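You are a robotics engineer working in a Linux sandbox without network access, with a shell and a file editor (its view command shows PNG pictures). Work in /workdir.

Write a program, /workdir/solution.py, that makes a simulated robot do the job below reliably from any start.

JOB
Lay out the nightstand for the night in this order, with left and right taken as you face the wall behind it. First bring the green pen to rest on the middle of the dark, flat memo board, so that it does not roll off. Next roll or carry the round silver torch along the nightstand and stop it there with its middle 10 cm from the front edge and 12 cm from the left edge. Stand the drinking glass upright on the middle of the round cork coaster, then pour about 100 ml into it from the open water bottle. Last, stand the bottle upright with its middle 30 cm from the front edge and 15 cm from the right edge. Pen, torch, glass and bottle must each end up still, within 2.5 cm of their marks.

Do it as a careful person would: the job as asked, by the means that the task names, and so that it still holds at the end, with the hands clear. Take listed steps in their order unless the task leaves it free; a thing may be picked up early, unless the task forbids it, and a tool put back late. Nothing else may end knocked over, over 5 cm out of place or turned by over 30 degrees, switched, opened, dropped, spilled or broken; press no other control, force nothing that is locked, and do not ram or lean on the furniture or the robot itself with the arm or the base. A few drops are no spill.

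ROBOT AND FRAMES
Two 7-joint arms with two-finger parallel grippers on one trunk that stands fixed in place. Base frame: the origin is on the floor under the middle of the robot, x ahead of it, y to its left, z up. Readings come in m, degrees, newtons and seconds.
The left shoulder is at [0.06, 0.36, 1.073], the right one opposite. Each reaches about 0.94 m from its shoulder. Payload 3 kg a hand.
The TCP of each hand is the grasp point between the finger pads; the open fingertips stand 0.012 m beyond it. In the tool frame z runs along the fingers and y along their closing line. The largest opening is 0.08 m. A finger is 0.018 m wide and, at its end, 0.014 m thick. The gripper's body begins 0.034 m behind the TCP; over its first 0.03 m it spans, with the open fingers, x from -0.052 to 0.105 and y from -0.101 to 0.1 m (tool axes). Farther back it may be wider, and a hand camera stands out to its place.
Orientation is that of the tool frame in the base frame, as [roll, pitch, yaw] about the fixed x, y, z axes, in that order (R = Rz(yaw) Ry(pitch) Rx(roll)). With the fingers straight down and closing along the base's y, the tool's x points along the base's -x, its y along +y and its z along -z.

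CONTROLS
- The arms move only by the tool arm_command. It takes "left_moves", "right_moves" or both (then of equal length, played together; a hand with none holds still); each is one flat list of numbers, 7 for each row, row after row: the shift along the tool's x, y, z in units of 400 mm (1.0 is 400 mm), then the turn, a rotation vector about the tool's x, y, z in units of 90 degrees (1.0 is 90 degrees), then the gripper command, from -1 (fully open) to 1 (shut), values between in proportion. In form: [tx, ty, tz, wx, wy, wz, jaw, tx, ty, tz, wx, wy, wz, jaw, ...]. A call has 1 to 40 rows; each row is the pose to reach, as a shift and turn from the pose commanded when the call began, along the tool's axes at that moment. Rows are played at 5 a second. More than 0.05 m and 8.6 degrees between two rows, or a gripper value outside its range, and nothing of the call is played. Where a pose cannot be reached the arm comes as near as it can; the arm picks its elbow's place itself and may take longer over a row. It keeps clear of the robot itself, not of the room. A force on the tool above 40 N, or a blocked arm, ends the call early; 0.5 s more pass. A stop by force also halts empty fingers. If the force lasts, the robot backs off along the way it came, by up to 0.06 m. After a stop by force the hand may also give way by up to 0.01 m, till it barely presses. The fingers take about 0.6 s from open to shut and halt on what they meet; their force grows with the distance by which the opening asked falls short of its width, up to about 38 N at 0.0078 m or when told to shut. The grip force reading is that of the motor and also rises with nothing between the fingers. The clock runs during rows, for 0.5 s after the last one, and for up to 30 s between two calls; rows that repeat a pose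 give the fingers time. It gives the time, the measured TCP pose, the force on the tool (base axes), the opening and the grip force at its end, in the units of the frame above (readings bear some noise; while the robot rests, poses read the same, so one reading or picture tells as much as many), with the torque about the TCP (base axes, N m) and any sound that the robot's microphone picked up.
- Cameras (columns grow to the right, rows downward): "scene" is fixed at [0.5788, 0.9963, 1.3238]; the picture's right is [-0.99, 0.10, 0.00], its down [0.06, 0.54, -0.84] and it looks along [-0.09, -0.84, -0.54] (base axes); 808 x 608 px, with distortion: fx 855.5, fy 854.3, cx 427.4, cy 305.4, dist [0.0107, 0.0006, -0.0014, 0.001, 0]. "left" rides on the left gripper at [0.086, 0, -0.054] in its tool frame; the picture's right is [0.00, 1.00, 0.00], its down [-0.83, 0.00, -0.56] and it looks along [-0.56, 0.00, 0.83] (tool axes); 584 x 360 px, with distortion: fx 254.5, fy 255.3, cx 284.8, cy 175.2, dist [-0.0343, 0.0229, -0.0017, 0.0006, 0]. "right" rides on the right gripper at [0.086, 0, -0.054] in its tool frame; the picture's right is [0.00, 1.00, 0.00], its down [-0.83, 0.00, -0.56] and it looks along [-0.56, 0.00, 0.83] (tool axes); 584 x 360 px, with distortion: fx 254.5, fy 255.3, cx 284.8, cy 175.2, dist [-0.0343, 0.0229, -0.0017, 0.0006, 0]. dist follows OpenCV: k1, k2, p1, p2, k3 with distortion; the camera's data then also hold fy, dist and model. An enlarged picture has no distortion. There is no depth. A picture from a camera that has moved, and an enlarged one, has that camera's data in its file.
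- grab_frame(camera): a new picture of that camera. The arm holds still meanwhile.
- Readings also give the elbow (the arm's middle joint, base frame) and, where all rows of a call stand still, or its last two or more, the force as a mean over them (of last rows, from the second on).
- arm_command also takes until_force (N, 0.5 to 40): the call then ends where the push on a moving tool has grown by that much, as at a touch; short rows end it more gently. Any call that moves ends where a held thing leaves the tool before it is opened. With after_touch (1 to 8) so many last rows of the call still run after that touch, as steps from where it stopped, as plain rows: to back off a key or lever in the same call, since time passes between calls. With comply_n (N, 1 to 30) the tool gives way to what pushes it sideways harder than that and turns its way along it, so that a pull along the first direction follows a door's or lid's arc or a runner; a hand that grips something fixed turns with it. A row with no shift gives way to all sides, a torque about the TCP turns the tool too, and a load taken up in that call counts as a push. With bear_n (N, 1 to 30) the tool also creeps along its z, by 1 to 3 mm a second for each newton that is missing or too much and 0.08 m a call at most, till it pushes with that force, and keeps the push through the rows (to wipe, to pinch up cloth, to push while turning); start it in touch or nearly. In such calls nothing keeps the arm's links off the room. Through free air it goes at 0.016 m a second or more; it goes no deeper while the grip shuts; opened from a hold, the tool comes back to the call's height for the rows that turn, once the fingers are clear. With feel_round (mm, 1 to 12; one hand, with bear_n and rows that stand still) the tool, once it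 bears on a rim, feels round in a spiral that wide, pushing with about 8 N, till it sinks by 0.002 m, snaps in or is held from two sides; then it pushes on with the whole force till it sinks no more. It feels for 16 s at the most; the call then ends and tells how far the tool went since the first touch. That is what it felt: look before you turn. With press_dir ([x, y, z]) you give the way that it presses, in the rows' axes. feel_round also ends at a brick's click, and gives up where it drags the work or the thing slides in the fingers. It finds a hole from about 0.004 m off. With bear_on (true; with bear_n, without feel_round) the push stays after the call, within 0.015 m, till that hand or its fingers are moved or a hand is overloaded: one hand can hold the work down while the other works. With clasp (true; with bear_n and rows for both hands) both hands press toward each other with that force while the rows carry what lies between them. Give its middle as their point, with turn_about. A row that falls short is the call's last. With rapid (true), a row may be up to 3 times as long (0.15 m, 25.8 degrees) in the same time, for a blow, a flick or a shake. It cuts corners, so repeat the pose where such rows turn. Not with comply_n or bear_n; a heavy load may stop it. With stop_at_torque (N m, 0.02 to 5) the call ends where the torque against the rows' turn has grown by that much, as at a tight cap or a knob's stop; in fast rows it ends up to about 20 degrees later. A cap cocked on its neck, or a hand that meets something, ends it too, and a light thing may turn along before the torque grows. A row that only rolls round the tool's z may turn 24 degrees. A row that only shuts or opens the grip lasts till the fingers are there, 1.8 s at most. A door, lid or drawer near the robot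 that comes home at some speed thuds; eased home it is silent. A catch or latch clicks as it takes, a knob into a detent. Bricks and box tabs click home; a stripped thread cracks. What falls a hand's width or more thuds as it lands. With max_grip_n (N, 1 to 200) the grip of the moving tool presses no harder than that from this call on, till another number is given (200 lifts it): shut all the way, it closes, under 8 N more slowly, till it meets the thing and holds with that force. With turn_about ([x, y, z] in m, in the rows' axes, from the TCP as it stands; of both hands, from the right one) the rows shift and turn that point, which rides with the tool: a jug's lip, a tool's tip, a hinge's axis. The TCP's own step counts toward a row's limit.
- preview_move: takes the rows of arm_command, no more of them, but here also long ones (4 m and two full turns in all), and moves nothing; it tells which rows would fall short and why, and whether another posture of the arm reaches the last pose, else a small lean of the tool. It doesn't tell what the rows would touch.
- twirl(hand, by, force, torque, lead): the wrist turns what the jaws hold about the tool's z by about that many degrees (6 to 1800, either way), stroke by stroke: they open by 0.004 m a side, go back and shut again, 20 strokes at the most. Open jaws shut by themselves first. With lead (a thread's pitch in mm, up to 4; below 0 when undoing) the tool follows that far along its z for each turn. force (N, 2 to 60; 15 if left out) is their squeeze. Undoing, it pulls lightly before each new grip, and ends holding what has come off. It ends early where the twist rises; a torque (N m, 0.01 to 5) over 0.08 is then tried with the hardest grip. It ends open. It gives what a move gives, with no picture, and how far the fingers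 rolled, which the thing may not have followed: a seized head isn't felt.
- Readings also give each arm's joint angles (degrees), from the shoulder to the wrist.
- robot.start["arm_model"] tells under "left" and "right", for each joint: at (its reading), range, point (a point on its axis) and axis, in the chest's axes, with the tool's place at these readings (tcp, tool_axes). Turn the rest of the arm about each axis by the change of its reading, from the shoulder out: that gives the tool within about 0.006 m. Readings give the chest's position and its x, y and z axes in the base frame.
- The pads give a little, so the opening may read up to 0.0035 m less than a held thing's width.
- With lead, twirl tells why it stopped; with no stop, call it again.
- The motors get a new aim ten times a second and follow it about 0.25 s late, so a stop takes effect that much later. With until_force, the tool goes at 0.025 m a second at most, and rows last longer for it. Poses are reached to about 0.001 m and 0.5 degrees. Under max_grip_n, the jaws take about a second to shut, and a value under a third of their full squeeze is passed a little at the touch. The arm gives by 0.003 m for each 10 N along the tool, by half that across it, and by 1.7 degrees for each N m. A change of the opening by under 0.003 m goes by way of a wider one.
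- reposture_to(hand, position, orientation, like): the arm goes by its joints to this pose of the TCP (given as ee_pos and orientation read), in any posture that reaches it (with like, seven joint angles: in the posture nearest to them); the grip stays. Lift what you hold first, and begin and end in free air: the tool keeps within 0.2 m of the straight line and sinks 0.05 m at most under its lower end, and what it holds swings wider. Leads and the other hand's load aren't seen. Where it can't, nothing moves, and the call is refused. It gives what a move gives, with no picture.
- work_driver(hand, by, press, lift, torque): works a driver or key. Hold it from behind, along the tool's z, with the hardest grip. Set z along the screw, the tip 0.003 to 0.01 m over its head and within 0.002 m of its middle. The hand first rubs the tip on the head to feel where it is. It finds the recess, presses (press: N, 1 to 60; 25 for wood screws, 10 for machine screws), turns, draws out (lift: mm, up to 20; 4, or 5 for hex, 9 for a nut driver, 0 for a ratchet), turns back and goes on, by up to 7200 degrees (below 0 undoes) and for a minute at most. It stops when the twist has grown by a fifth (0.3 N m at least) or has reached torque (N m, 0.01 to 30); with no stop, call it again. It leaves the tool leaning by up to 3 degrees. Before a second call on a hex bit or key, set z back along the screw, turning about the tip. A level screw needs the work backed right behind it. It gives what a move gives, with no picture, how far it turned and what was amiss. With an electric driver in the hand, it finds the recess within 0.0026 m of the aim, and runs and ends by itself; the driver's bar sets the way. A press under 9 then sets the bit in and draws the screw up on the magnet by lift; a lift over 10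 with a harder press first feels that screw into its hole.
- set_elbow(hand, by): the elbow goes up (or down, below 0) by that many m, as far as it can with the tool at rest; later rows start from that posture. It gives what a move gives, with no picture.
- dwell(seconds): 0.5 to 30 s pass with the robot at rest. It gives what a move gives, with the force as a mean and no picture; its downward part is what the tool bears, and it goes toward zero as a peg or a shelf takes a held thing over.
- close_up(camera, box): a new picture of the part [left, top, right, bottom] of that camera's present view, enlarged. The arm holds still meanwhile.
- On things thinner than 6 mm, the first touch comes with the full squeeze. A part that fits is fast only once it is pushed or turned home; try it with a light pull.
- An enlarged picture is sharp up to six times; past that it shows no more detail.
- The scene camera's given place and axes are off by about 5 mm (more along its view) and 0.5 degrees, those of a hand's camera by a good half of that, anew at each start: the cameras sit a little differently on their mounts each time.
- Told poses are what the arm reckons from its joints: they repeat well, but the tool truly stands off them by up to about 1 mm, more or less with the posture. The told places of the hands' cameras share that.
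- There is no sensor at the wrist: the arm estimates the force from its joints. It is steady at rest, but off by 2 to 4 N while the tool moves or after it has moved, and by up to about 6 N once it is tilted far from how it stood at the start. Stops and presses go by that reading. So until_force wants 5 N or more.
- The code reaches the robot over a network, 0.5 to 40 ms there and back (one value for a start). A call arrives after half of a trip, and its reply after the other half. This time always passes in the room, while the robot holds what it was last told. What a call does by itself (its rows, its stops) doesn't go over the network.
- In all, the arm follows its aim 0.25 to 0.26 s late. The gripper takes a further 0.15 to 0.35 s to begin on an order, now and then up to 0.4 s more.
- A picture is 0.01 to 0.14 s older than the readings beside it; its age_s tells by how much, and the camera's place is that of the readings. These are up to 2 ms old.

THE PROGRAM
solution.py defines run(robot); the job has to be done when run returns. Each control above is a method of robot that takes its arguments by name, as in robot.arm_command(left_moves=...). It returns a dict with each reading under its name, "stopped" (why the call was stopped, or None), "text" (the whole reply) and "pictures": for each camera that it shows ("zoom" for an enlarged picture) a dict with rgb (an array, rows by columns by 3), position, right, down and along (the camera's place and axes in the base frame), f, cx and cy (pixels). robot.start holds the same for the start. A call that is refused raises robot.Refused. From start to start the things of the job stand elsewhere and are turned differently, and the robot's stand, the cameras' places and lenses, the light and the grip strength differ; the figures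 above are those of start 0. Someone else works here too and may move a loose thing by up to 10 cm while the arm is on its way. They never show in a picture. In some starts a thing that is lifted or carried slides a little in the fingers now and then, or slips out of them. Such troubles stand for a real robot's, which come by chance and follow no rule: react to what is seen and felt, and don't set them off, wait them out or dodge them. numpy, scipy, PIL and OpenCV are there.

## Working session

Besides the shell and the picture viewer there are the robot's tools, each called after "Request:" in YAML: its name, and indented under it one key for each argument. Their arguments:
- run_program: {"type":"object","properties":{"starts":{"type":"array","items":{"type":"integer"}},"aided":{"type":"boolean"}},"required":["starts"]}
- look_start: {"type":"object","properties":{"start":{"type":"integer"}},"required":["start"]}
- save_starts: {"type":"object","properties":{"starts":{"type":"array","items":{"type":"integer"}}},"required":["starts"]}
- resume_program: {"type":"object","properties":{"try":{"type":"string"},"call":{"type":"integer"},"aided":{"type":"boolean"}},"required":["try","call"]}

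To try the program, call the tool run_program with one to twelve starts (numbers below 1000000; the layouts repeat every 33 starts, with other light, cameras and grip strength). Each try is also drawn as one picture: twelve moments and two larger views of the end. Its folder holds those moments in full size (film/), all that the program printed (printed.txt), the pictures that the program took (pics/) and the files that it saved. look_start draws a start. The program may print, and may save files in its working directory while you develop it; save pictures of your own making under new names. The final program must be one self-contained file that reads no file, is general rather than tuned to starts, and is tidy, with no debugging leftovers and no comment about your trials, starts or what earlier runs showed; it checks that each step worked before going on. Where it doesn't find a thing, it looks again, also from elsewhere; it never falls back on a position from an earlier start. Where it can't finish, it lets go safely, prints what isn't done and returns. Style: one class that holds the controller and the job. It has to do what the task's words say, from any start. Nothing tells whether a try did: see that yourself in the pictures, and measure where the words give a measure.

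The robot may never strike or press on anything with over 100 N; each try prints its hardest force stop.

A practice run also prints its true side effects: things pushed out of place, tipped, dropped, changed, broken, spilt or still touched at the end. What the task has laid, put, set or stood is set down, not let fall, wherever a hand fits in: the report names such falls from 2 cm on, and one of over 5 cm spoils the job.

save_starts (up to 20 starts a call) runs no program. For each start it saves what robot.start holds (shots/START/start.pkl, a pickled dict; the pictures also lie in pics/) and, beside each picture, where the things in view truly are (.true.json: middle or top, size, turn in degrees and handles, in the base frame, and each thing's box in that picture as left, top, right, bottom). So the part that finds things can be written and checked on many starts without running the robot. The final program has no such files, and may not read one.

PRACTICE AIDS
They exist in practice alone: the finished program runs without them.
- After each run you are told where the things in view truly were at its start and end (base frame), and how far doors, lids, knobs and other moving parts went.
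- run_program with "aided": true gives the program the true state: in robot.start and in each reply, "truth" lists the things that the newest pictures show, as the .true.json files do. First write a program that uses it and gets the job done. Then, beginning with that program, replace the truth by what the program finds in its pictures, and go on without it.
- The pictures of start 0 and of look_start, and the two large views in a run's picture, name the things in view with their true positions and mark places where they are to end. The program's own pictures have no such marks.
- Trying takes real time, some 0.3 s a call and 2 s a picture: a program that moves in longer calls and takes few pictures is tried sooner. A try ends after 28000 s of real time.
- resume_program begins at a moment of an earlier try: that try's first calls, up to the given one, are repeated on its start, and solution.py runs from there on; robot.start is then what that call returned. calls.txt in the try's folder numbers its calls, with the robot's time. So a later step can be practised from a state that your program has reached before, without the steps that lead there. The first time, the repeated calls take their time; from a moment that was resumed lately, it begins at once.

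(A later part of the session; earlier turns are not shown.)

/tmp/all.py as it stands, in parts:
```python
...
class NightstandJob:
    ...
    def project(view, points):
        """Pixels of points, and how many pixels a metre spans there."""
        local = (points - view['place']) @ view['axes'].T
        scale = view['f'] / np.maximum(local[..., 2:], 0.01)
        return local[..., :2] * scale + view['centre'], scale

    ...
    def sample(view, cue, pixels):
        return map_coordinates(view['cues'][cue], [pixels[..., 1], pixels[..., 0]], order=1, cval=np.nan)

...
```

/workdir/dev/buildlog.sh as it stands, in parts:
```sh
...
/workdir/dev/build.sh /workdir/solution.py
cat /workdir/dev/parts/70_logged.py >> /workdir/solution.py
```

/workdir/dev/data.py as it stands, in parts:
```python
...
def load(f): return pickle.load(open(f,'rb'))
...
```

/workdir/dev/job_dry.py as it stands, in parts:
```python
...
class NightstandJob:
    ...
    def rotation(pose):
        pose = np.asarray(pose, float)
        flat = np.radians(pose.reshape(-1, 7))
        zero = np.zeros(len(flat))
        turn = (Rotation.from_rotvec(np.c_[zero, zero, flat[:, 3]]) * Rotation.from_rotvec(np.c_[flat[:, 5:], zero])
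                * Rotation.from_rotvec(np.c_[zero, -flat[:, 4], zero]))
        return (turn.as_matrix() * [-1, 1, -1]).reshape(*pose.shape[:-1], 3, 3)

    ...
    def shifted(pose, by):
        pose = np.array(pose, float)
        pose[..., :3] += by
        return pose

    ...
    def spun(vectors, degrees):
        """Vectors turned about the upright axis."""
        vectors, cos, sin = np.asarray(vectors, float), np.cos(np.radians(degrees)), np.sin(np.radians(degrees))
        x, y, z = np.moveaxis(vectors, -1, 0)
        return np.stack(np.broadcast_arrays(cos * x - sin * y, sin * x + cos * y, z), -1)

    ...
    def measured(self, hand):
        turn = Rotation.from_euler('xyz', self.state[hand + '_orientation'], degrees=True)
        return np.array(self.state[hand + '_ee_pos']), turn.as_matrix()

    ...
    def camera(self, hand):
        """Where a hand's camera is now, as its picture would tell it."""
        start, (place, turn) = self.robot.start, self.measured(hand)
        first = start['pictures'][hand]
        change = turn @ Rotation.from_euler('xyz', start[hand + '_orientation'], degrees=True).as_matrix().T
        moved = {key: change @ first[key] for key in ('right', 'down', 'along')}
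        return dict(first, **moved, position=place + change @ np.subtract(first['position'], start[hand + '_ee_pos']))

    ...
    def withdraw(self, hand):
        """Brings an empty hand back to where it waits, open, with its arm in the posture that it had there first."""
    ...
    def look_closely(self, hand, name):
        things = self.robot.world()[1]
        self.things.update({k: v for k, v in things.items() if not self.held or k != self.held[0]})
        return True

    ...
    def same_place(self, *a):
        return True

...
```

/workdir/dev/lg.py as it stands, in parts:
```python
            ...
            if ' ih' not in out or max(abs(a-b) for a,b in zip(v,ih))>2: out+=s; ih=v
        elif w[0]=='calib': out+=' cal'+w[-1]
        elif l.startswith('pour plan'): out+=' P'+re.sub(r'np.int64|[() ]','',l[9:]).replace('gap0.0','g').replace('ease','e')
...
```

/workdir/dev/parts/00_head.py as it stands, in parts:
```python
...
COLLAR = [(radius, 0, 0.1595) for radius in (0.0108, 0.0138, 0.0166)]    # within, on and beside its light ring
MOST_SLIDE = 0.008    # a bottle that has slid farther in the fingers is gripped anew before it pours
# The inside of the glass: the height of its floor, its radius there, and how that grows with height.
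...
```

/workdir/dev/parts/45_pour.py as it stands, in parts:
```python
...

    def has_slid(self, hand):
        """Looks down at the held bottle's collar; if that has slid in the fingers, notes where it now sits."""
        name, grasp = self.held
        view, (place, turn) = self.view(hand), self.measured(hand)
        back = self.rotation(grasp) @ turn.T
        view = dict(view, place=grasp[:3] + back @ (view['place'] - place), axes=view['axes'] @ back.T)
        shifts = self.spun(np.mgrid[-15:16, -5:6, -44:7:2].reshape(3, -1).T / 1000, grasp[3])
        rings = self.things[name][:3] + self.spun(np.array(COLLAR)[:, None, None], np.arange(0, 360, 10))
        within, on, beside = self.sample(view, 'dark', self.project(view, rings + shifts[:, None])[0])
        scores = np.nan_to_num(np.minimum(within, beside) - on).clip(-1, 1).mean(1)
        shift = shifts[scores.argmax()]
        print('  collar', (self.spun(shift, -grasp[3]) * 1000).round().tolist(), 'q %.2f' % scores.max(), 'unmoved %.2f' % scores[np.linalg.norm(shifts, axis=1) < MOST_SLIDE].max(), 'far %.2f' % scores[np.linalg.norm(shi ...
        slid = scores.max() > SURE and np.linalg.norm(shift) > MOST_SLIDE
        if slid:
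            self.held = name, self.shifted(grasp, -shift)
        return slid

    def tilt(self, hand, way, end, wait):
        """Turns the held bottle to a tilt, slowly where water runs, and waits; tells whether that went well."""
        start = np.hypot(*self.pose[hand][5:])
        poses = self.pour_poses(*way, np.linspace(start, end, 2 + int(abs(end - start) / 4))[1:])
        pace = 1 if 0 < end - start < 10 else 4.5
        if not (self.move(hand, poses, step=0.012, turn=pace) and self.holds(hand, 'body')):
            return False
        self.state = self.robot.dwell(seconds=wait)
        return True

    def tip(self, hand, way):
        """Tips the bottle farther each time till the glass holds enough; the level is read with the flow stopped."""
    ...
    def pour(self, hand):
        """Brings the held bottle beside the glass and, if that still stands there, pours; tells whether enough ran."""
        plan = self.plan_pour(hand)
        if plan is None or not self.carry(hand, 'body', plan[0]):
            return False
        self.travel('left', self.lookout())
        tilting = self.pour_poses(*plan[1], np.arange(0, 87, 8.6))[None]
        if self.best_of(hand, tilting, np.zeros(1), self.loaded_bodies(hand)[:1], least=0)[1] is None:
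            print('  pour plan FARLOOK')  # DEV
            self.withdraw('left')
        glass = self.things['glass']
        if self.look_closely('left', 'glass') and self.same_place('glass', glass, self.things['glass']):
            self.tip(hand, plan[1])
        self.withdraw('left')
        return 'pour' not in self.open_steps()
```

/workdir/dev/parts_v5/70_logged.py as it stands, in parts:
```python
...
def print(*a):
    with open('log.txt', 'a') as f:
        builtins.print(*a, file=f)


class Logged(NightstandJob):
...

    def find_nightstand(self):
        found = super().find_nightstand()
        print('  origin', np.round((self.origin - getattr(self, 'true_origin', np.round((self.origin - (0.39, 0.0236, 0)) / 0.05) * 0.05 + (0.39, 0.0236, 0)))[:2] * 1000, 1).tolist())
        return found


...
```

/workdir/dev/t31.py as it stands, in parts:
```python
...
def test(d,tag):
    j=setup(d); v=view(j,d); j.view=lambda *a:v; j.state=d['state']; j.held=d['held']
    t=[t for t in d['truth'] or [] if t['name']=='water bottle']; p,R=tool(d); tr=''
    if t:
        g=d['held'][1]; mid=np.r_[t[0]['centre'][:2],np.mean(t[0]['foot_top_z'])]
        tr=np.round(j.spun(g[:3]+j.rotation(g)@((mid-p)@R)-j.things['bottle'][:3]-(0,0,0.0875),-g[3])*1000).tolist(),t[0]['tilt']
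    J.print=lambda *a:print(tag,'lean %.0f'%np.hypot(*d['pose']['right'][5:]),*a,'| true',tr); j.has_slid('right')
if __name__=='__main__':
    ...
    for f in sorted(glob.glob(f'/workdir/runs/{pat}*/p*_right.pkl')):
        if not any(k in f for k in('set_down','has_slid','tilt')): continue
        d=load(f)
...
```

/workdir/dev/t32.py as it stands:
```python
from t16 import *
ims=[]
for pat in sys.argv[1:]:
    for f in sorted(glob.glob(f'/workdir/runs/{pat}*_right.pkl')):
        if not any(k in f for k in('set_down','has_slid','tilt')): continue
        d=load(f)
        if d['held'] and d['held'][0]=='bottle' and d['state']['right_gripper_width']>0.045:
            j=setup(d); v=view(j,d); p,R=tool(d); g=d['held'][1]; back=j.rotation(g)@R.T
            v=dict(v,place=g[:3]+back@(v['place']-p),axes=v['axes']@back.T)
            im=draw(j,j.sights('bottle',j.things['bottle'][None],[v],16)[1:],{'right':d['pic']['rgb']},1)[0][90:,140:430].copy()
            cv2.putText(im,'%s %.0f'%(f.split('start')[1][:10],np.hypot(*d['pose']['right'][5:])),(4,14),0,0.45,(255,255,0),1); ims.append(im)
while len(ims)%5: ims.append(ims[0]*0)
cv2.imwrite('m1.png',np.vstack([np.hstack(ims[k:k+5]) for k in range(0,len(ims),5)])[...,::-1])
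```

```bash
cd /workdir/dev; python3 - <<'E'
import re
p='parts/45_pour.py'; s=open(p).read()
a=s.index('    def has_slid'); b=s.index('    def tilt(')
s=s[:a]+'''    def slide(self, hand):
        """How the held bottle is seen to have shifted in the fingers, by the light collar below the hand's camera."""
        name, grasp = self.held
        view, (place, turn) = self.view(hand), self.measured(hand)
        back = self.rotation(grasp) @ turn.T
        view = dict(view, place=grasp[:3] + back @ (view['place'] - place), axes=view['axes'] @ back.T)
        shifts = self.spun(np.mgrid[-15:16, -5:6, -44:7:2].reshape(3, -1).T / 1000, grasp[3])
        rings = self.things[name][:3] + self.spun(np.array(COLLAR)[:, None, None], np.arange(0, 360, 10))
        within, on, beside = self.sample(view, 'dark', self.project(view, rings + shifts[:, None])[0])
        scores = np.nan_to_num(np.minimum(within, beside) - on).clip(-1, 1).mean(1)
        shift = shifts[scores.argmax()]  # DEV
        print('  collar', (self.spun(shift, -grasp[3]) * 1000).round().tolist(), 'q %.2f' % scores.max(), 'unmoved %.2f' % scores[np.linalg.norm(shifts, axis=1) < MOST_SLIDE].max(), 'far %.2f' % scores[np.linalg.norm(shifts - shift, axis=1) > MOST_SLIDE].max())  # DEV
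        return shifts[scores.argmax()] * (scores.max() > COLLAR_SHOWS)

    def sits_well(self, hand):
        return np.linalg.norm(self.slide(hand)) < MOST_SLIDE

'''+s[b:]
open(p,'w').write(s)
def sub(p,a,b):
    s=open(p).read(); assert s.count(a)==1,(p,a,s.count(a)); open(p,'w').write(s.replace(a,b))
sub('parts/00_head.py','MOST_SLIDE = 0.008 ','COLLAR_SHOWS = 0.4\nMOST_SLIDE = 0.008 ')
sub(p,'''        if self.look_closely('left', 'glass') and self.same_place('glass', glass, self.things['glass']):
            self.tip(hand, plan[1])
        self.withdraw('left')
''','''        stands = self.look_closely('left', 'glass') and self.same_place('glass', glass, self.things['glass'])
        if stands and self.sits_well(hand):
            self.tip(hand, plan[1])
        self.withdraw('left')
        self.held = 'bottle', self.shifted(self.held[1], self.slide(hand) * (0, 0, -1))
''')
sub('parts/70_logged.py','''    def find_nightstand(self):
''','''    def tilt(self, hand, way, end, wait):
        if end == 71 and np.hypot(*self.pose[hand][5:]) < 1:
            for mid in (35, 50, 60):
                super().tilt(hand, way, mid, 0.5)
                self.slide(hand)
        ok = super().tilt(hand, way, end, wait)
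        if wait == 3: self.slide(hand)
        return ok

    def find_nightstand(self):
''')
sub('t31.py',"j.has_slid('right')","j.slide('right')"); sub('t31.py',"'has_slid'","'slide'"); sub('t32.py',"'has_slid'","'slide'")
sub('lg.py',"        elif w[0]=='calib'","        elif w[0]=='collar': out+=' C'+re.sub(r'\\.0| ','',l[l.index('['):l.index(']')+1]).replace('-0','0')+w[-5][1:]\n        elif w[0]=='calib'")
E
sed -n '/def pour(self/,$p' parts/45_pour.py; sh buildlog.sh
```

```text
    def pour(self, hand):
        """Brings the held bottle beside the glass and, if that still stands there, pours; tells whether enough ran."""
        plan = self.plan_pour(hand)
        if plan is None or not self.carry(hand, 'body', plan[0]):
            return False
        self.travel('left', self.lookout())
        tilting = self.pour_poses(*plan[1], np.arange(0, 87, 8.6))[None]
        if self.best_of(hand, tilting, np.zeros(1), self.loaded_bodies(hand)[:1], least=0)[1] is None:
            print('  pour plan FARLOOK')  # DEV
            self.withdraw('left')
        glass = self.things['glass']
        stands = self.look_closely('left', 'glass') and self.same_place('glass', glass, self.things['glass'])
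        if stands and self.sits_well(hand):
            self.tip(hand, plan[1])
        self.withdraw('left')
        self.held = 'bottle', self.shifted(self.held[1], self.slide(hand) * (0, 0, -1))
        return 'pour' not in self.open_steps()
```

Request:
run_program:
  starts: [300,304,307,311,314]
  aided: true

```text
start 300: the program ran to its end; ended at 246 s after 145 calls; force stops 0; side effects: none; picture: runs/028_start300/film.png
truly, at the start (base frame, m): pen middle [0.596, 0.143, 0.555], turned -90.0 degrees; memo board middle [0.59, -0.15, 0.554], turned 0.0 degrees; torch middle [0.496, -0.095, 0.572], turned -90.0 degrees; nightstand top top [0.64, 0.027, 0.55], turned -90.0 degrees; tumbler middle [0.81, -0.056, 0.596], turned 11.0 degrees; coaster middle [0.64, 0.01, 0.553], turned -90.0 degrees; water bottle middle [0.759, 0.051, 0.637], turned -102.0 degrees; make-up-room switch middle [0.842, 0.162, 0.823], turned to -3.5 degrees (shut -4.0, open 4.0); do-not-disturb switch middle [0.842, 0.196, 0.823], turned to -3.5 degrees (shut -4.0, open 4.0); left lamp switch middle [0.842, 0.11, 0.823], turned to -3.5 degrees (shut -4.0, open 4.0); right lamp switch middle [0.842, 0.076, 0.823], turned to -3.5 degrees (shut -4.0, open 4.0); telephone redial key middle [0.656, 0.161, 0.581], slid to -0.0 (shut 0.0, open 0.002); telephone speaker key middle [0.656, 0.124, 0.581], slid to -0.0 (shut 0.0, open 0.002); master switch middle [0.842, 0.007, 0.823], turned to 3.5 degrees (shut -4.0, open 4.0); telephone key star middle [0.678, 0.164, 0.583], slid to -0.0 (shut 0.0, open 0.002); telephone key 0 middle [0.678, 0.146, 0.583], slid to -0.0 (shut 0.0, open 0.002)
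truly, at the end (base frame, m): pen middle [0.589, -0.151, 0.562], turned -120.0 degrees; memo board middle [0.59, -0.15, 0.554], turned 0.0 degrees; torch middle [0.54, 0.181, 0.572], turned -61.0 degrees; nightstand top top [0.64, 0.027, 0.55], turned -90.0 degrees; tumbler middle [0.64, 0.009, 0.602], turned 25.0 degrees; coaster middle [0.64, 0.01, 0.553], turned -90.0 degrees; water bottle middle [0.741, -0.1, 0.637], turned -102.0 degrees; do-not-disturb switch middle [0.842, 0.196, 0.823], turned to -3.5 degrees (shut -4.0, open 4.0); make-up-room switch middle [0.842, 0.162, 0.823], turned to -3.5 degrees (shut -4.0, open 4.0); left lamp switch middle [0.842, 0.11, 0.823], turned to -3.5 degrees (shut -4.0, open 4.0); right lamp switch middle [0.842, 0.076, 0.823], turned to -3.5 degrees (shut -4.0, open 4.0); tote bag middle [0.536, -0.588, 0.724]; master switch middle [0.842, 0.007, 0.823], turned to 3.5 degrees (shut -4.0, open 4.0); left pillow middle [0.734, 0.608, 0.721]
truly, parts that move: make-up-room switch turns from -4 (shut) to 4 (open) degrees: -3.5 at the start, -3.5 to -3.5 on the way, -3.5 at the end; do-not-disturb switch turns from -4 (shut) to 4 (open) degrees: -3.5 at the start, -3.5 to -3.5 on the way, -3.5 at the end; left lamp switch turns from -4 (shut) to 4 (open) degrees: -3.5 at the start, -3.5 to -3.5 on the way, -3.5 at the end; right lamp switch turns from -4 (shut) to 4 (open) degrees: -3.5 at the start, -3.5 to -3.5 on the way, -3.5 at the end; telephone redial key slides from 0 (shut) to 2 (open) mm: -0 at the start, -0 to -0 on the way, -0 at the end; telephone speaker key slides from 0 (shut) to 2 (open) mm: -0 at the start, -0 to -0 on the way, -0 at the end; master switch turns from -4 (shut) to 4 (open) degrees: 3.5 at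 the start, 3.5 to 3.5 on the way, 3.5 at the end; telephone key star slides from 0 (shut) to 2 (open) mm: -0 at the start, -0 to -0 on the way, -0 at the end

start 304: the program ran to its end; ended at 238 s after 141 calls; force stops 0; side effects: none; picture: runs/028_start304/film.png
truly, at the start (base frame, m): pen middle [0.479, 0.247, 0.555], turned -90.0 degrees; memo board middle [0.54, -0.1, 0.554], turned 0.0 degrees; torch middle [0.444, -0.081, 0.572], turned -90.0 degrees; nightstand top top [0.59, 0.076, 0.55], turned -90.0 degrees; tumbler middle [0.756, -0.026, 0.596], turned -173.0 degrees; coaster middle [0.59, 0.06, 0.553], turned -90.0 degrees; water bottle middle [0.744, 0.072, 0.637], turned -111.0 degrees; do-not-disturb switch middle [0.792, 0.246, 0.823], turned to -3.5 degrees (shut -4.0, open 4.0); make-up-room switch middle [0.792, 0.212, 0.823], turned to -3.5 degrees (shut -4.0, open 4.0); left lamp switch middle [0.792, 0.16, 0.823], turned to -3.5 degrees (shut -4.0, open 4.0); right lamp switch middle [0.792, 0.126, 0.823], turned to -3.5 degrees (shut -4.0, open 4.0); master switch middle [0.792, 0.057, 0.823], turned to 3.5 degrees (shut -4.0, open 4.0); telephone handset middle [0.682, 0.261, 0.602], turned -90.0 degrees; telephone redial key middle [0.606, 0.211, 0.581], slid to -0.0 (shut 0.0, open 0.002); telephone key star middle [0.628, 0.214, 0.583], slid to -0.0 (shut 0.0, open 0.002); telephone key 7 middle [0.646, 0.214, 0.585], slid to -0.0 (shut 0.0, open 0.002)
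truly, at the end (base frame, m): pen middle [0.54, -0.098, 0.562], turned -105.0 degrees; memo board middle [0.54, -0.1, 0.554], turned 0.0 degrees; torch middle [0.49, 0.232, 0.572], turned -61.0 degrees; nightstand top top [0.59, 0.076, 0.55], turned -90.0 degrees; tumbler middle [0.591, 0.065, 0.602], turned 176.0 degrees; coaster middle [0.59, 0.06, 0.553], turned -90.0 degrees; water bottle middle [0.69, -0.049, 0.637], turned -112.0 degrees; do-not-disturb switch middle [0.792, 0.246, 0.823], turned to -3.5 degrees (shut -4.0, open 4.0); make-up-room switch middle [0.792, 0.212, 0.823], turned to -3.5 degrees (shut -4.0, open 4.0); left lamp switch middle [0.792, 0.16, 0.823], turned to -3.5 degrees (shut -4.0, open 4.0); right lamp switch middle [0.792, 0.126, 0.823], turned to -3.5 degrees (shut -4.0, open 4.0); tote bag middle [0.485, -0.538, 0.724]; master switch middle [0.792, 0.057, 0.823], turned to 3.5 degrees (shut -4.0, open 4.0); left pillow middle [0.684, 0.658, 0.721]
truly, parts that move: do-not-disturb switch turns from -4 (shut) to 4 (open) degrees: -3.5 at the start, -3.5 to -3.5 on the way, -3.5 at the end; make-up-room switch turns from -4 (shut) to 4 (open) degrees: -3.5 at the start, -3.5 to -3.5 on the way, -3.5 at the end; left lamp switch turns from -4 (shut) to 4 (open) degrees: -3.5 at the start, -3.5 to -3.5 on the way, -3.5 at the end; right lamp switch turns from -4 (shut) to 4 (open) degrees: -3.5 at the start, -3.5 to -3.5 on the way, -3.5 at the end; master switch turns from -4 (shut) to 4 (open) degrees: 3.5 at the start, 3.5 to 3.5 on the way, 3.5 at the end; telephone redial key slides from 0 (shut) to 2 (open) mm: -0 at the start, -0 to -0 on the way, -0 at the end; telephone key star slides from 0 (shut) to 2 (open) mm: -0 at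 the start, -0 to -0 on the way, -0 at the end; telephone key 7 slides from 0 (shut) to 2 (open) mm: -0 at the start, -0 to -0 on the way, -0 at the end

start 307: the program ran to its end; ended at 261 s after 147 calls; force stops 0; side effects: none; picture: runs/028_start307/film.png
truly, at the start (base frame, m): pen middle [0.482, 0.16, 0.555], turned -90.0 degrees; memo board middle [0.54, -0.2, 0.554], turned 0.0 degrees; torch middle [0.438, -0.124, 0.572], turned -90.0 degrees; nightstand top top [0.59, -0.024, 0.55], turned -90.0 degrees; tumbler middle [0.681, -0.164, 0.596], turned 83.0 degrees; coaster middle [0.59, -0.04, 0.553], turned -90.0 degrees; water bottle middle [0.747, -0.037, 0.637], turned -33.0 degrees; do-not-disturb switch middle [0.792, 0.146, 0.823], turned to -3.5 degrees (shut -4.0, open 4.0); make-up-room switch middle [0.792, 0.112, 0.823], turned to -3.5 degrees (shut -4.0, open 4.0); left lamp switch middle [0.792, 0.06, 0.823], turned to -3.5 degrees (shut -4.0, open 4.0); right lamp switch middle [0.792, 0.026, 0.823], turned to -3.5 degrees (shut -4.0, open 4.0); master switch middle [0.792, -0.043, 0.823], turned to 3.5 degrees (shut -4.0, open 4.0); telephone handset middle [0.681, 0.161, 0.602], turned -90.0 degrees; telephone key 7 middle [0.646, 0.114, 0.585], slid to -0.0 (shut 0.0, open 0.002); telephone key star middle [0.628, 0.114, 0.583], slid to -0.0 (shut 0.0, open 0.002); telephone key 4 middle [0.663, 0.114, 0.587], slid to -0.0 (shut 0.0, open 0.002)
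truly, at the end (base frame, m): pen middle [0.539, -0.202, 0.562], turned -90.0 degrees; memo board middle [0.54, -0.2, 0.554], turned 0.0 degrees; torch middle [0.49, 0.131, 0.572], turned -60.0 degrees; nightstand top top [0.59, -0.024, 0.55], turned -90.0 degrees; tumbler middle [0.589, -0.04, 0.602], turned 102.0 degrees; coaster middle [0.59, -0.04, 0.553], turned -90.0 degrees; water bottle middle [0.689, -0.15, 0.637], turned -33.0 degrees; do-not-disturb switch middle [0.792, 0.146, 0.823], turned to -3.5 degrees (shut -4.0, open 4.0); make-up-room switch middle [0.792, 0.112, 0.823], turned to -3.5 degrees (shut -4.0, open 4.0); left lamp switch middle [0.792, 0.06, 0.823], turned to -3.5 degrees (shut -4.0, open 4.0); tote bag middle [0.485, -0.638, 0.724]; right lamp switch middle [0.792, 0.026, 0.823], turned to -3.5 degrees (shut -4.0, open 4.0); master switch middle [0.792, -0.043, 0.823], turned to 3.5 degrees (shut -4.0, open 4.0); left pillow middle [0.684, 0.558, 0.721]
truly, parts that move: do-not-disturb switch turns from -4 (shut) to 4 (open) degrees: -3.5 at the start, -3.5 to -3.5 on the way, -3.5 at the end; make-up-room switch turns from -4 (shut) to 4 (open) degrees: -3.5 at the start, -3.5 to -3.5 on the way, -3.5 at the end; left lamp switch turns from -4 (shut) to 4 (open) degrees: -3.5 at the start, -3.5 to -3.5 on the way, -3.5 at the end; right lamp switch turns from -4 (shut) to 4 (open) degrees: -3.5 at the start, -3.5 to -3.5 on the way, -3.5 at the end; master switch turns from -4 (shut) to 4 (open) degrees: 3.5 at the start, 3.5 to 3.5 on the way, 3.5 at the end; telephone key 7 slides from 0 (shut) to 2 (open) mm: -0 at the start, -0 to -0 on the way, -0 at the end; telephone key star slides from 0 (shut) to 2 (open) mm: -0 at the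 start, -0 to -0 on the way, -0 at the end; telephone key 4 slides from 0 (shut) to 2 (open) mm: -0 at the start, -0 to -0 on the way, -0 at the end

start 311: the program ran to its end; ended at 308 s after 178 calls; force stops 0; side effects: none; picture: runs/028_start311/film.png
truly, at the start (base frame, m): pen middle [0.48, 0.235, 0.555], turned -90.0 degrees; memo board middle [0.59, -0.1, 0.554], turned 0.0 degrees; torch middle [0.47, 0.024, 0.572], turned -90.0 degrees; nightstand top top [0.64, 0.076, 0.55], turned -90.0 degrees; tumbler middle [0.8, -0.027, 0.596], turned -5.0 degrees; coaster middle [0.582, 0.063, 0.553], turned 15.0 degrees; water bottle middle [0.778, 0.064, 0.637], turned 83.0 degrees; tote bag middle [0.535, -0.538, 0.724]; do-not-disturb switch middle [0.842, 0.246, 0.823], turned to -3.5 degrees (shut -4.0, open 4.0); make-up-room switch middle [0.842, 0.212, 0.823], turned to -3.5 degrees (shut -4.0, open 4.0); left lamp switch middle [0.842, 0.16, 0.823], turned to -3.5 degrees (shut -4.0, open 4.0); right lamp switch middle [0.842, 0.126, 0.823], turned to -3.5 degrees (shut -4.0, open 4.0); near pillow middle [0.763, -0.493, 0.695]; master switch middle [0.842, 0.057, 0.823], turned to 3.5 degrees (shut -4.0, open 4.0); telephone redial key middle [0.656, 0.211, 0.581], slid to -0.0 (shut 0.0, open 0.002); telephone speaker key middle [0.656, 0.174, 0.581], slid to -0.0 (shut 0.0, open 0.002)
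truly, at the end (base frame, m): pen middle [0.59, -0.1, 0.562], turned -90.0 degrees; memo board middle [0.59, -0.1, 0.554], turned 0.0 degrees; torch middle [0.542, 0.231, 0.572], turned -61.0 degrees; nightstand top top [0.64, 0.076, 0.55], turned -90.0 degrees; tumbler middle [0.583, 0.066, 0.602], turned -16.0 degrees; coaster middle [0.583, 0.062, 0.553], turned 15.0 degrees; water bottle middle [0.741, -0.048, 0.637], turned 39.0 degrees; do-not-disturb switch middle [0.842, 0.246, 0.823], turned to -3.5 degrees (shut -4.0, open 4.0); make-up-room switch middle [0.842, 0.212, 0.823], turned to -3.5 degrees (shut -4.0, open 4.0); left lamp switch middle [0.842, 0.16, 0.823], turned to -3.5 degrees (shut -4.0, open 4.0); right lamp switch middle [0.842, 0.126, 0.823], turned to -3.5 degrees (shut -4.0, open 4.0); tote bag middle [0.535, -0.538, 0.724]; master switch middle [0.842, 0.057, 0.823], turned to 3.5 degrees (shut -4.0, open 4.0); left pillow middle [0.734, 0.658, 0.721]
truly, parts that move: do-not-disturb switch turns from -4 (shut) to 4 (open) degrees: -3.5 at the start, -3.5 to -3.5 on the way, -3.5 at the end; make-up-room switch turns from -4 (shut) to 4 (open) degrees: -3.5 at the start, -3.5 to -3.5 on the way, -3.5 at the end; left lamp switch turns from -4 (shut) to 4 (open) degrees: -3.5 at the start, -3.5 to -3.5 on the way, -3.5 at the end; right lamp switch turns from -4 (shut) to 4 (open) degrees: -3.5 at the start, -3.5 to -3.5 on the way, -3.5 at the end; master switch turns from -4 (shut) to 4 (open) degrees: 3.5 at the start, 3.5 to 3.5 on the way, 3.5 at the end; telephone redial key slides from 0 (shut) to 2 (open) mm: -0 at the start, -0 to -0 on the way, -0 at the end; telephone speaker key slides from 0 (shut) to 2 (open) mm: -0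 at the start, -0 to -0 on the way, -0 at the end; telephone key star slides from 0 (shut) to 2 (open) mm: -0 at the start, -0 to -0 on the way, -0 at the end

start 314: the program ran to its end; ended at 340 s after 202 calls; force stops 1, the hardest at 40 N; side effects: none; picture: runs/028_start314/film.png
truly, at the start (base frame, m): pen middle [0.413, 0.189, 0.555], turned -90.0 degrees; memo board middle [0.507, -0.11, 0.554], turned 40.0 degrees; torch middle [0.494, 0.104, 0.572], turned -90.0 degrees; nightstand top top [0.59, 0.076, 0.55], turned -90.0 degrees; tumbler middle [0.702, -0.021, 0.596], turned -96.0 degrees; coaster middle [0.59, 0.06, 0.553], turned -90.0 degrees; water bottle middle [0.694, 0.089, 0.637], turned -105.0 degrees; do-not-disturb switch middle [0.792, 0.246, 0.823], turned to -3.5 degrees (shut -4.0, open 4.0); make-up-room switch middle [0.792, 0.212, 0.823], turned to -3.5 degrees (shut -4.0, open 4.0); left lamp switch middle [0.792, 0.16, 0.823], turned to -3.5 degrees (shut -4.0, open 4.0); right lamp switch middle [0.792, 0.126, 0.823], turned to -3.5 degrees (shut -4.0, open 4.0); telephone handset middle [0.682, 0.261, 0.602], turned -90.0 degrees; telephone redial key middle [0.606, 0.211, 0.581], slid to -0.0 (shut 0.0, open 0.002); telephone key star middle [0.628, 0.214, 0.583], slid to -0.0 (shut 0.0, open 0.002); master switch middle [0.792, 0.057, 0.823], turned to 3.5 degrees (shut -4.0, open 4.0); telephone key 7 middle [0.646, 0.214, 0.585], slid to -0.0 (shut 0.0, open 0.002)
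truly, at the end (base frame, m): pen middle [0.505, -0.109, 0.562], turned -51.0 degrees; memo board middle [0.506, -0.111, 0.554], turned 40.0 degrees; torch middle [0.491, 0.23, 0.571], turned -62.0 degrees; nightstand top top [0.59, 0.076, 0.55], turned -90.0 degrees; tumbler middle [0.588, 0.061, 0.602], turned -96.0 degrees; coaster middle [0.591, 0.06, 0.553], turned -90.0 degrees; water bottle middle [0.691, -0.051, 0.637], turned -67.0 degrees; do-not-disturb switch middle [0.792, 0.246, 0.823], turned to -3.5 degrees (shut -4.0, open 4.0); make-up-room switch middle [0.792, 0.212, 0.823], turned to -3.5 degrees (shut -4.0, open 4.0); left lamp switch middle [0.792, 0.16, 0.823], turned to -3.5 degrees (shut -4.0, open 4.0); right lamp switch middle [0.792, 0.126, 0.823], turned to -3.5 degrees (shut -4.0, open 4.0); tote bag middle [0.485, -0.538, 0.724]; master switch middle [0.792, 0.057, 0.823], turned to 3.5 degrees (shut -4.0, open 4.0); left pillow middle [0.684, 0.658, 0.721]
truly, parts that move: do-not-disturb switch turns from -4 (shut) to 4 (open) degrees: -3.5 at the start, -3.5 to -3.5 on the way, -3.5 at the end; make-up-room switch turns from -4 (shut) to 4 (open) degrees: -3.5 at the start, -3.5 to -3.5 on the way, -3.5 at the end; left lamp switch turns from -4 (shut) to 4 (open) degrees: -3.5 at the start, -3.5 to -3.5 on the way, -3.5 at the end; right lamp switch turns from -4 (shut) to 4 (open) degrees: -3.5 at the start, -3.5 to -3.5 on the way, -3.5 at the end; telephone redial key slides from 0 (shut) to 2 (open) mm: -0 at the start, -0 to -0 on the way, -0 at the end; telephone key star slides from 0 (shut) to 2 (open) mm: -0 at the start, -0 to -0 on the way, -0 at the end; master switch turns from -4 (shut) to 4 (open) degrees: 3.5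 at the start, 3.5 to 3.5 on the way, 3.5 at the end; telephone key 7 slides from 0 (shut) to 2 (open) mm: -0 at the start, -0 to -0 on the way, -0 at the end
```

```bash
cd /workdir/dev; r=$(ls ../runs | tail -1 | cut -c1-3); echo $r; python3 lg.py $r | grep "##\| pour R"; python3 - $r <<'E'
import sys,glob,pickle,cv2,numpy as np
rows=[]
for run in sorted(glob.glob(f'/workdir/runs/{sys.argv[1]}*')):
    ims=[]
    for f in sorted(glob.glob(run+'/p*slide*'))[:7]:
        d=pickle.load(open(f,'rb')); im=cv2.resize((255*(d['pic']['rgb'][70:,130:450]/255.)**0.7).astype(np.uint8),(224,203))
        cv2.putText(im,'%.0f'%np.hypot(*d['pose']['right'][5:]),(4,14),0,0.5,(255,255,0),1); ims.append(im)
    rows.append(np.hstack(ims))
cv2.imwrite('m1.png',np.vstack(rows)[...,::-1])
E
```

```text
028
## 028_start300
t=128 pour Rbody7 N(bot 1,0,0 q97) Rbody5 s97 s35 s31 g55.7 c14 P[174,58]g10e19v20 ih[-8,0,8] N(gla 1,4,0 q52) C[-1,0,-2].80 C[-2,-1,-2].90 C[-1,0,0].64 C[0,0,0].25 C[-5,5,-42].19 w24/49/7@71.0 C[-7,5,-42].18 w41/57/5@75.0 C[15,-4,4].10 w70/49/10@79.0 C[13,-2,6].12 w103/52/8@81.7 w103/65/4 C[-1,-1,-2].82 c12 low2 e-2/55.7 RP
## 028_start304
t=123 pour Rbody6 N(bot 0,-2,0 q97) Rbody4 s96 s28 s23 g55.6 c14 P[174,58]g10e15v20 ih[-8,0,8] N(gla 1,-3,0 q53) C[-1,1,-2].65 C[0,1,-2].70 C[-1,1,-2].41 C[0,1,0].20 C[-4,5,-38].21 w23/45/12@71.0 C[-2,0,0].12 w42/45/10@75.0 C[14,-5,4].10 w69/44/9@79.0 C[13,-3,6].07 w105/35/16@81.8 w103/45/19 C[0,2,0].63 c12 low0 T e1/55.6 RP
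## 028_start307
t=146 pour Rbody4 N(bot 0,0,0 q98) Rbody2 s97 s29 s32 g53.9 c14 P[174,65]g10e21v20 ih[-8,0,9] N(gla -1,4,0 q53) C[-3,0,-2].77 C[-3,0,-2].69 C[-2,1,0].47 C[-2,1,0].34 C[-1,0,0].16 w25/55/11@71.0 C[-6,3,-38].15 w42/63/9@75.0 C[0,5,-14].15 w71/59/10@79.0 C[-4,-4,-24].21 w103/55/2@81.6 w103/61/5 C[-2,0,-2].81 c12 low3 e-3/53.9 RP [pen 2,1,-2 q51 #55]
## 028_start311
t=198 pour Rbody4 N(bot 1,-1,0 q99) Rbody2 s98 s33 s33 g54.1 c14 P[162,65]g10e22v20 ih[-8,0,8] N(gla 0,0,0 q57) C[-1,0,-2].81 C[-1,-1,-2].83 C[-1,-1,-2].73 C[-2,0,0].26 C[0,0,2].22 w23/71/13@71.0 C[-3,-4,-12].24 w38/67/8@75.0 C[1,-1,-6].16 w74/62/15@79.0 C[1,0,-6].13 w100/50/9@81.4 w99/62/10 C[-1,1,-2].83 c12 low1 T e-0/53.9 [pen 3,2,0 q49 #65]
## 028_start314
t=230 pour Rbody4 N(bot 1,-1,0 q98) Rbody2 s98 s40 s30 g55.6 c13 P[174,58]g10e29v20 ih[-9,0,8] N(gla 2,0,0 q54) C[-1,1,0].66 C[0,0,-2].69 C[0,0,-2].46 C[1,0,2].24 C[3,5,-16].21 w22/37/11@71.0 C[2,5,-16].14 w37/42/10@75.0 C[-1,-3,-16].10 w61/44/9@79.0 C[1,-4,-44].20 w101/43/5@82.5 w100/52/6 C[0,0,-2].63 c12 low0 T e1/55.4 [pen 2,2,-2 q53 #72]
```

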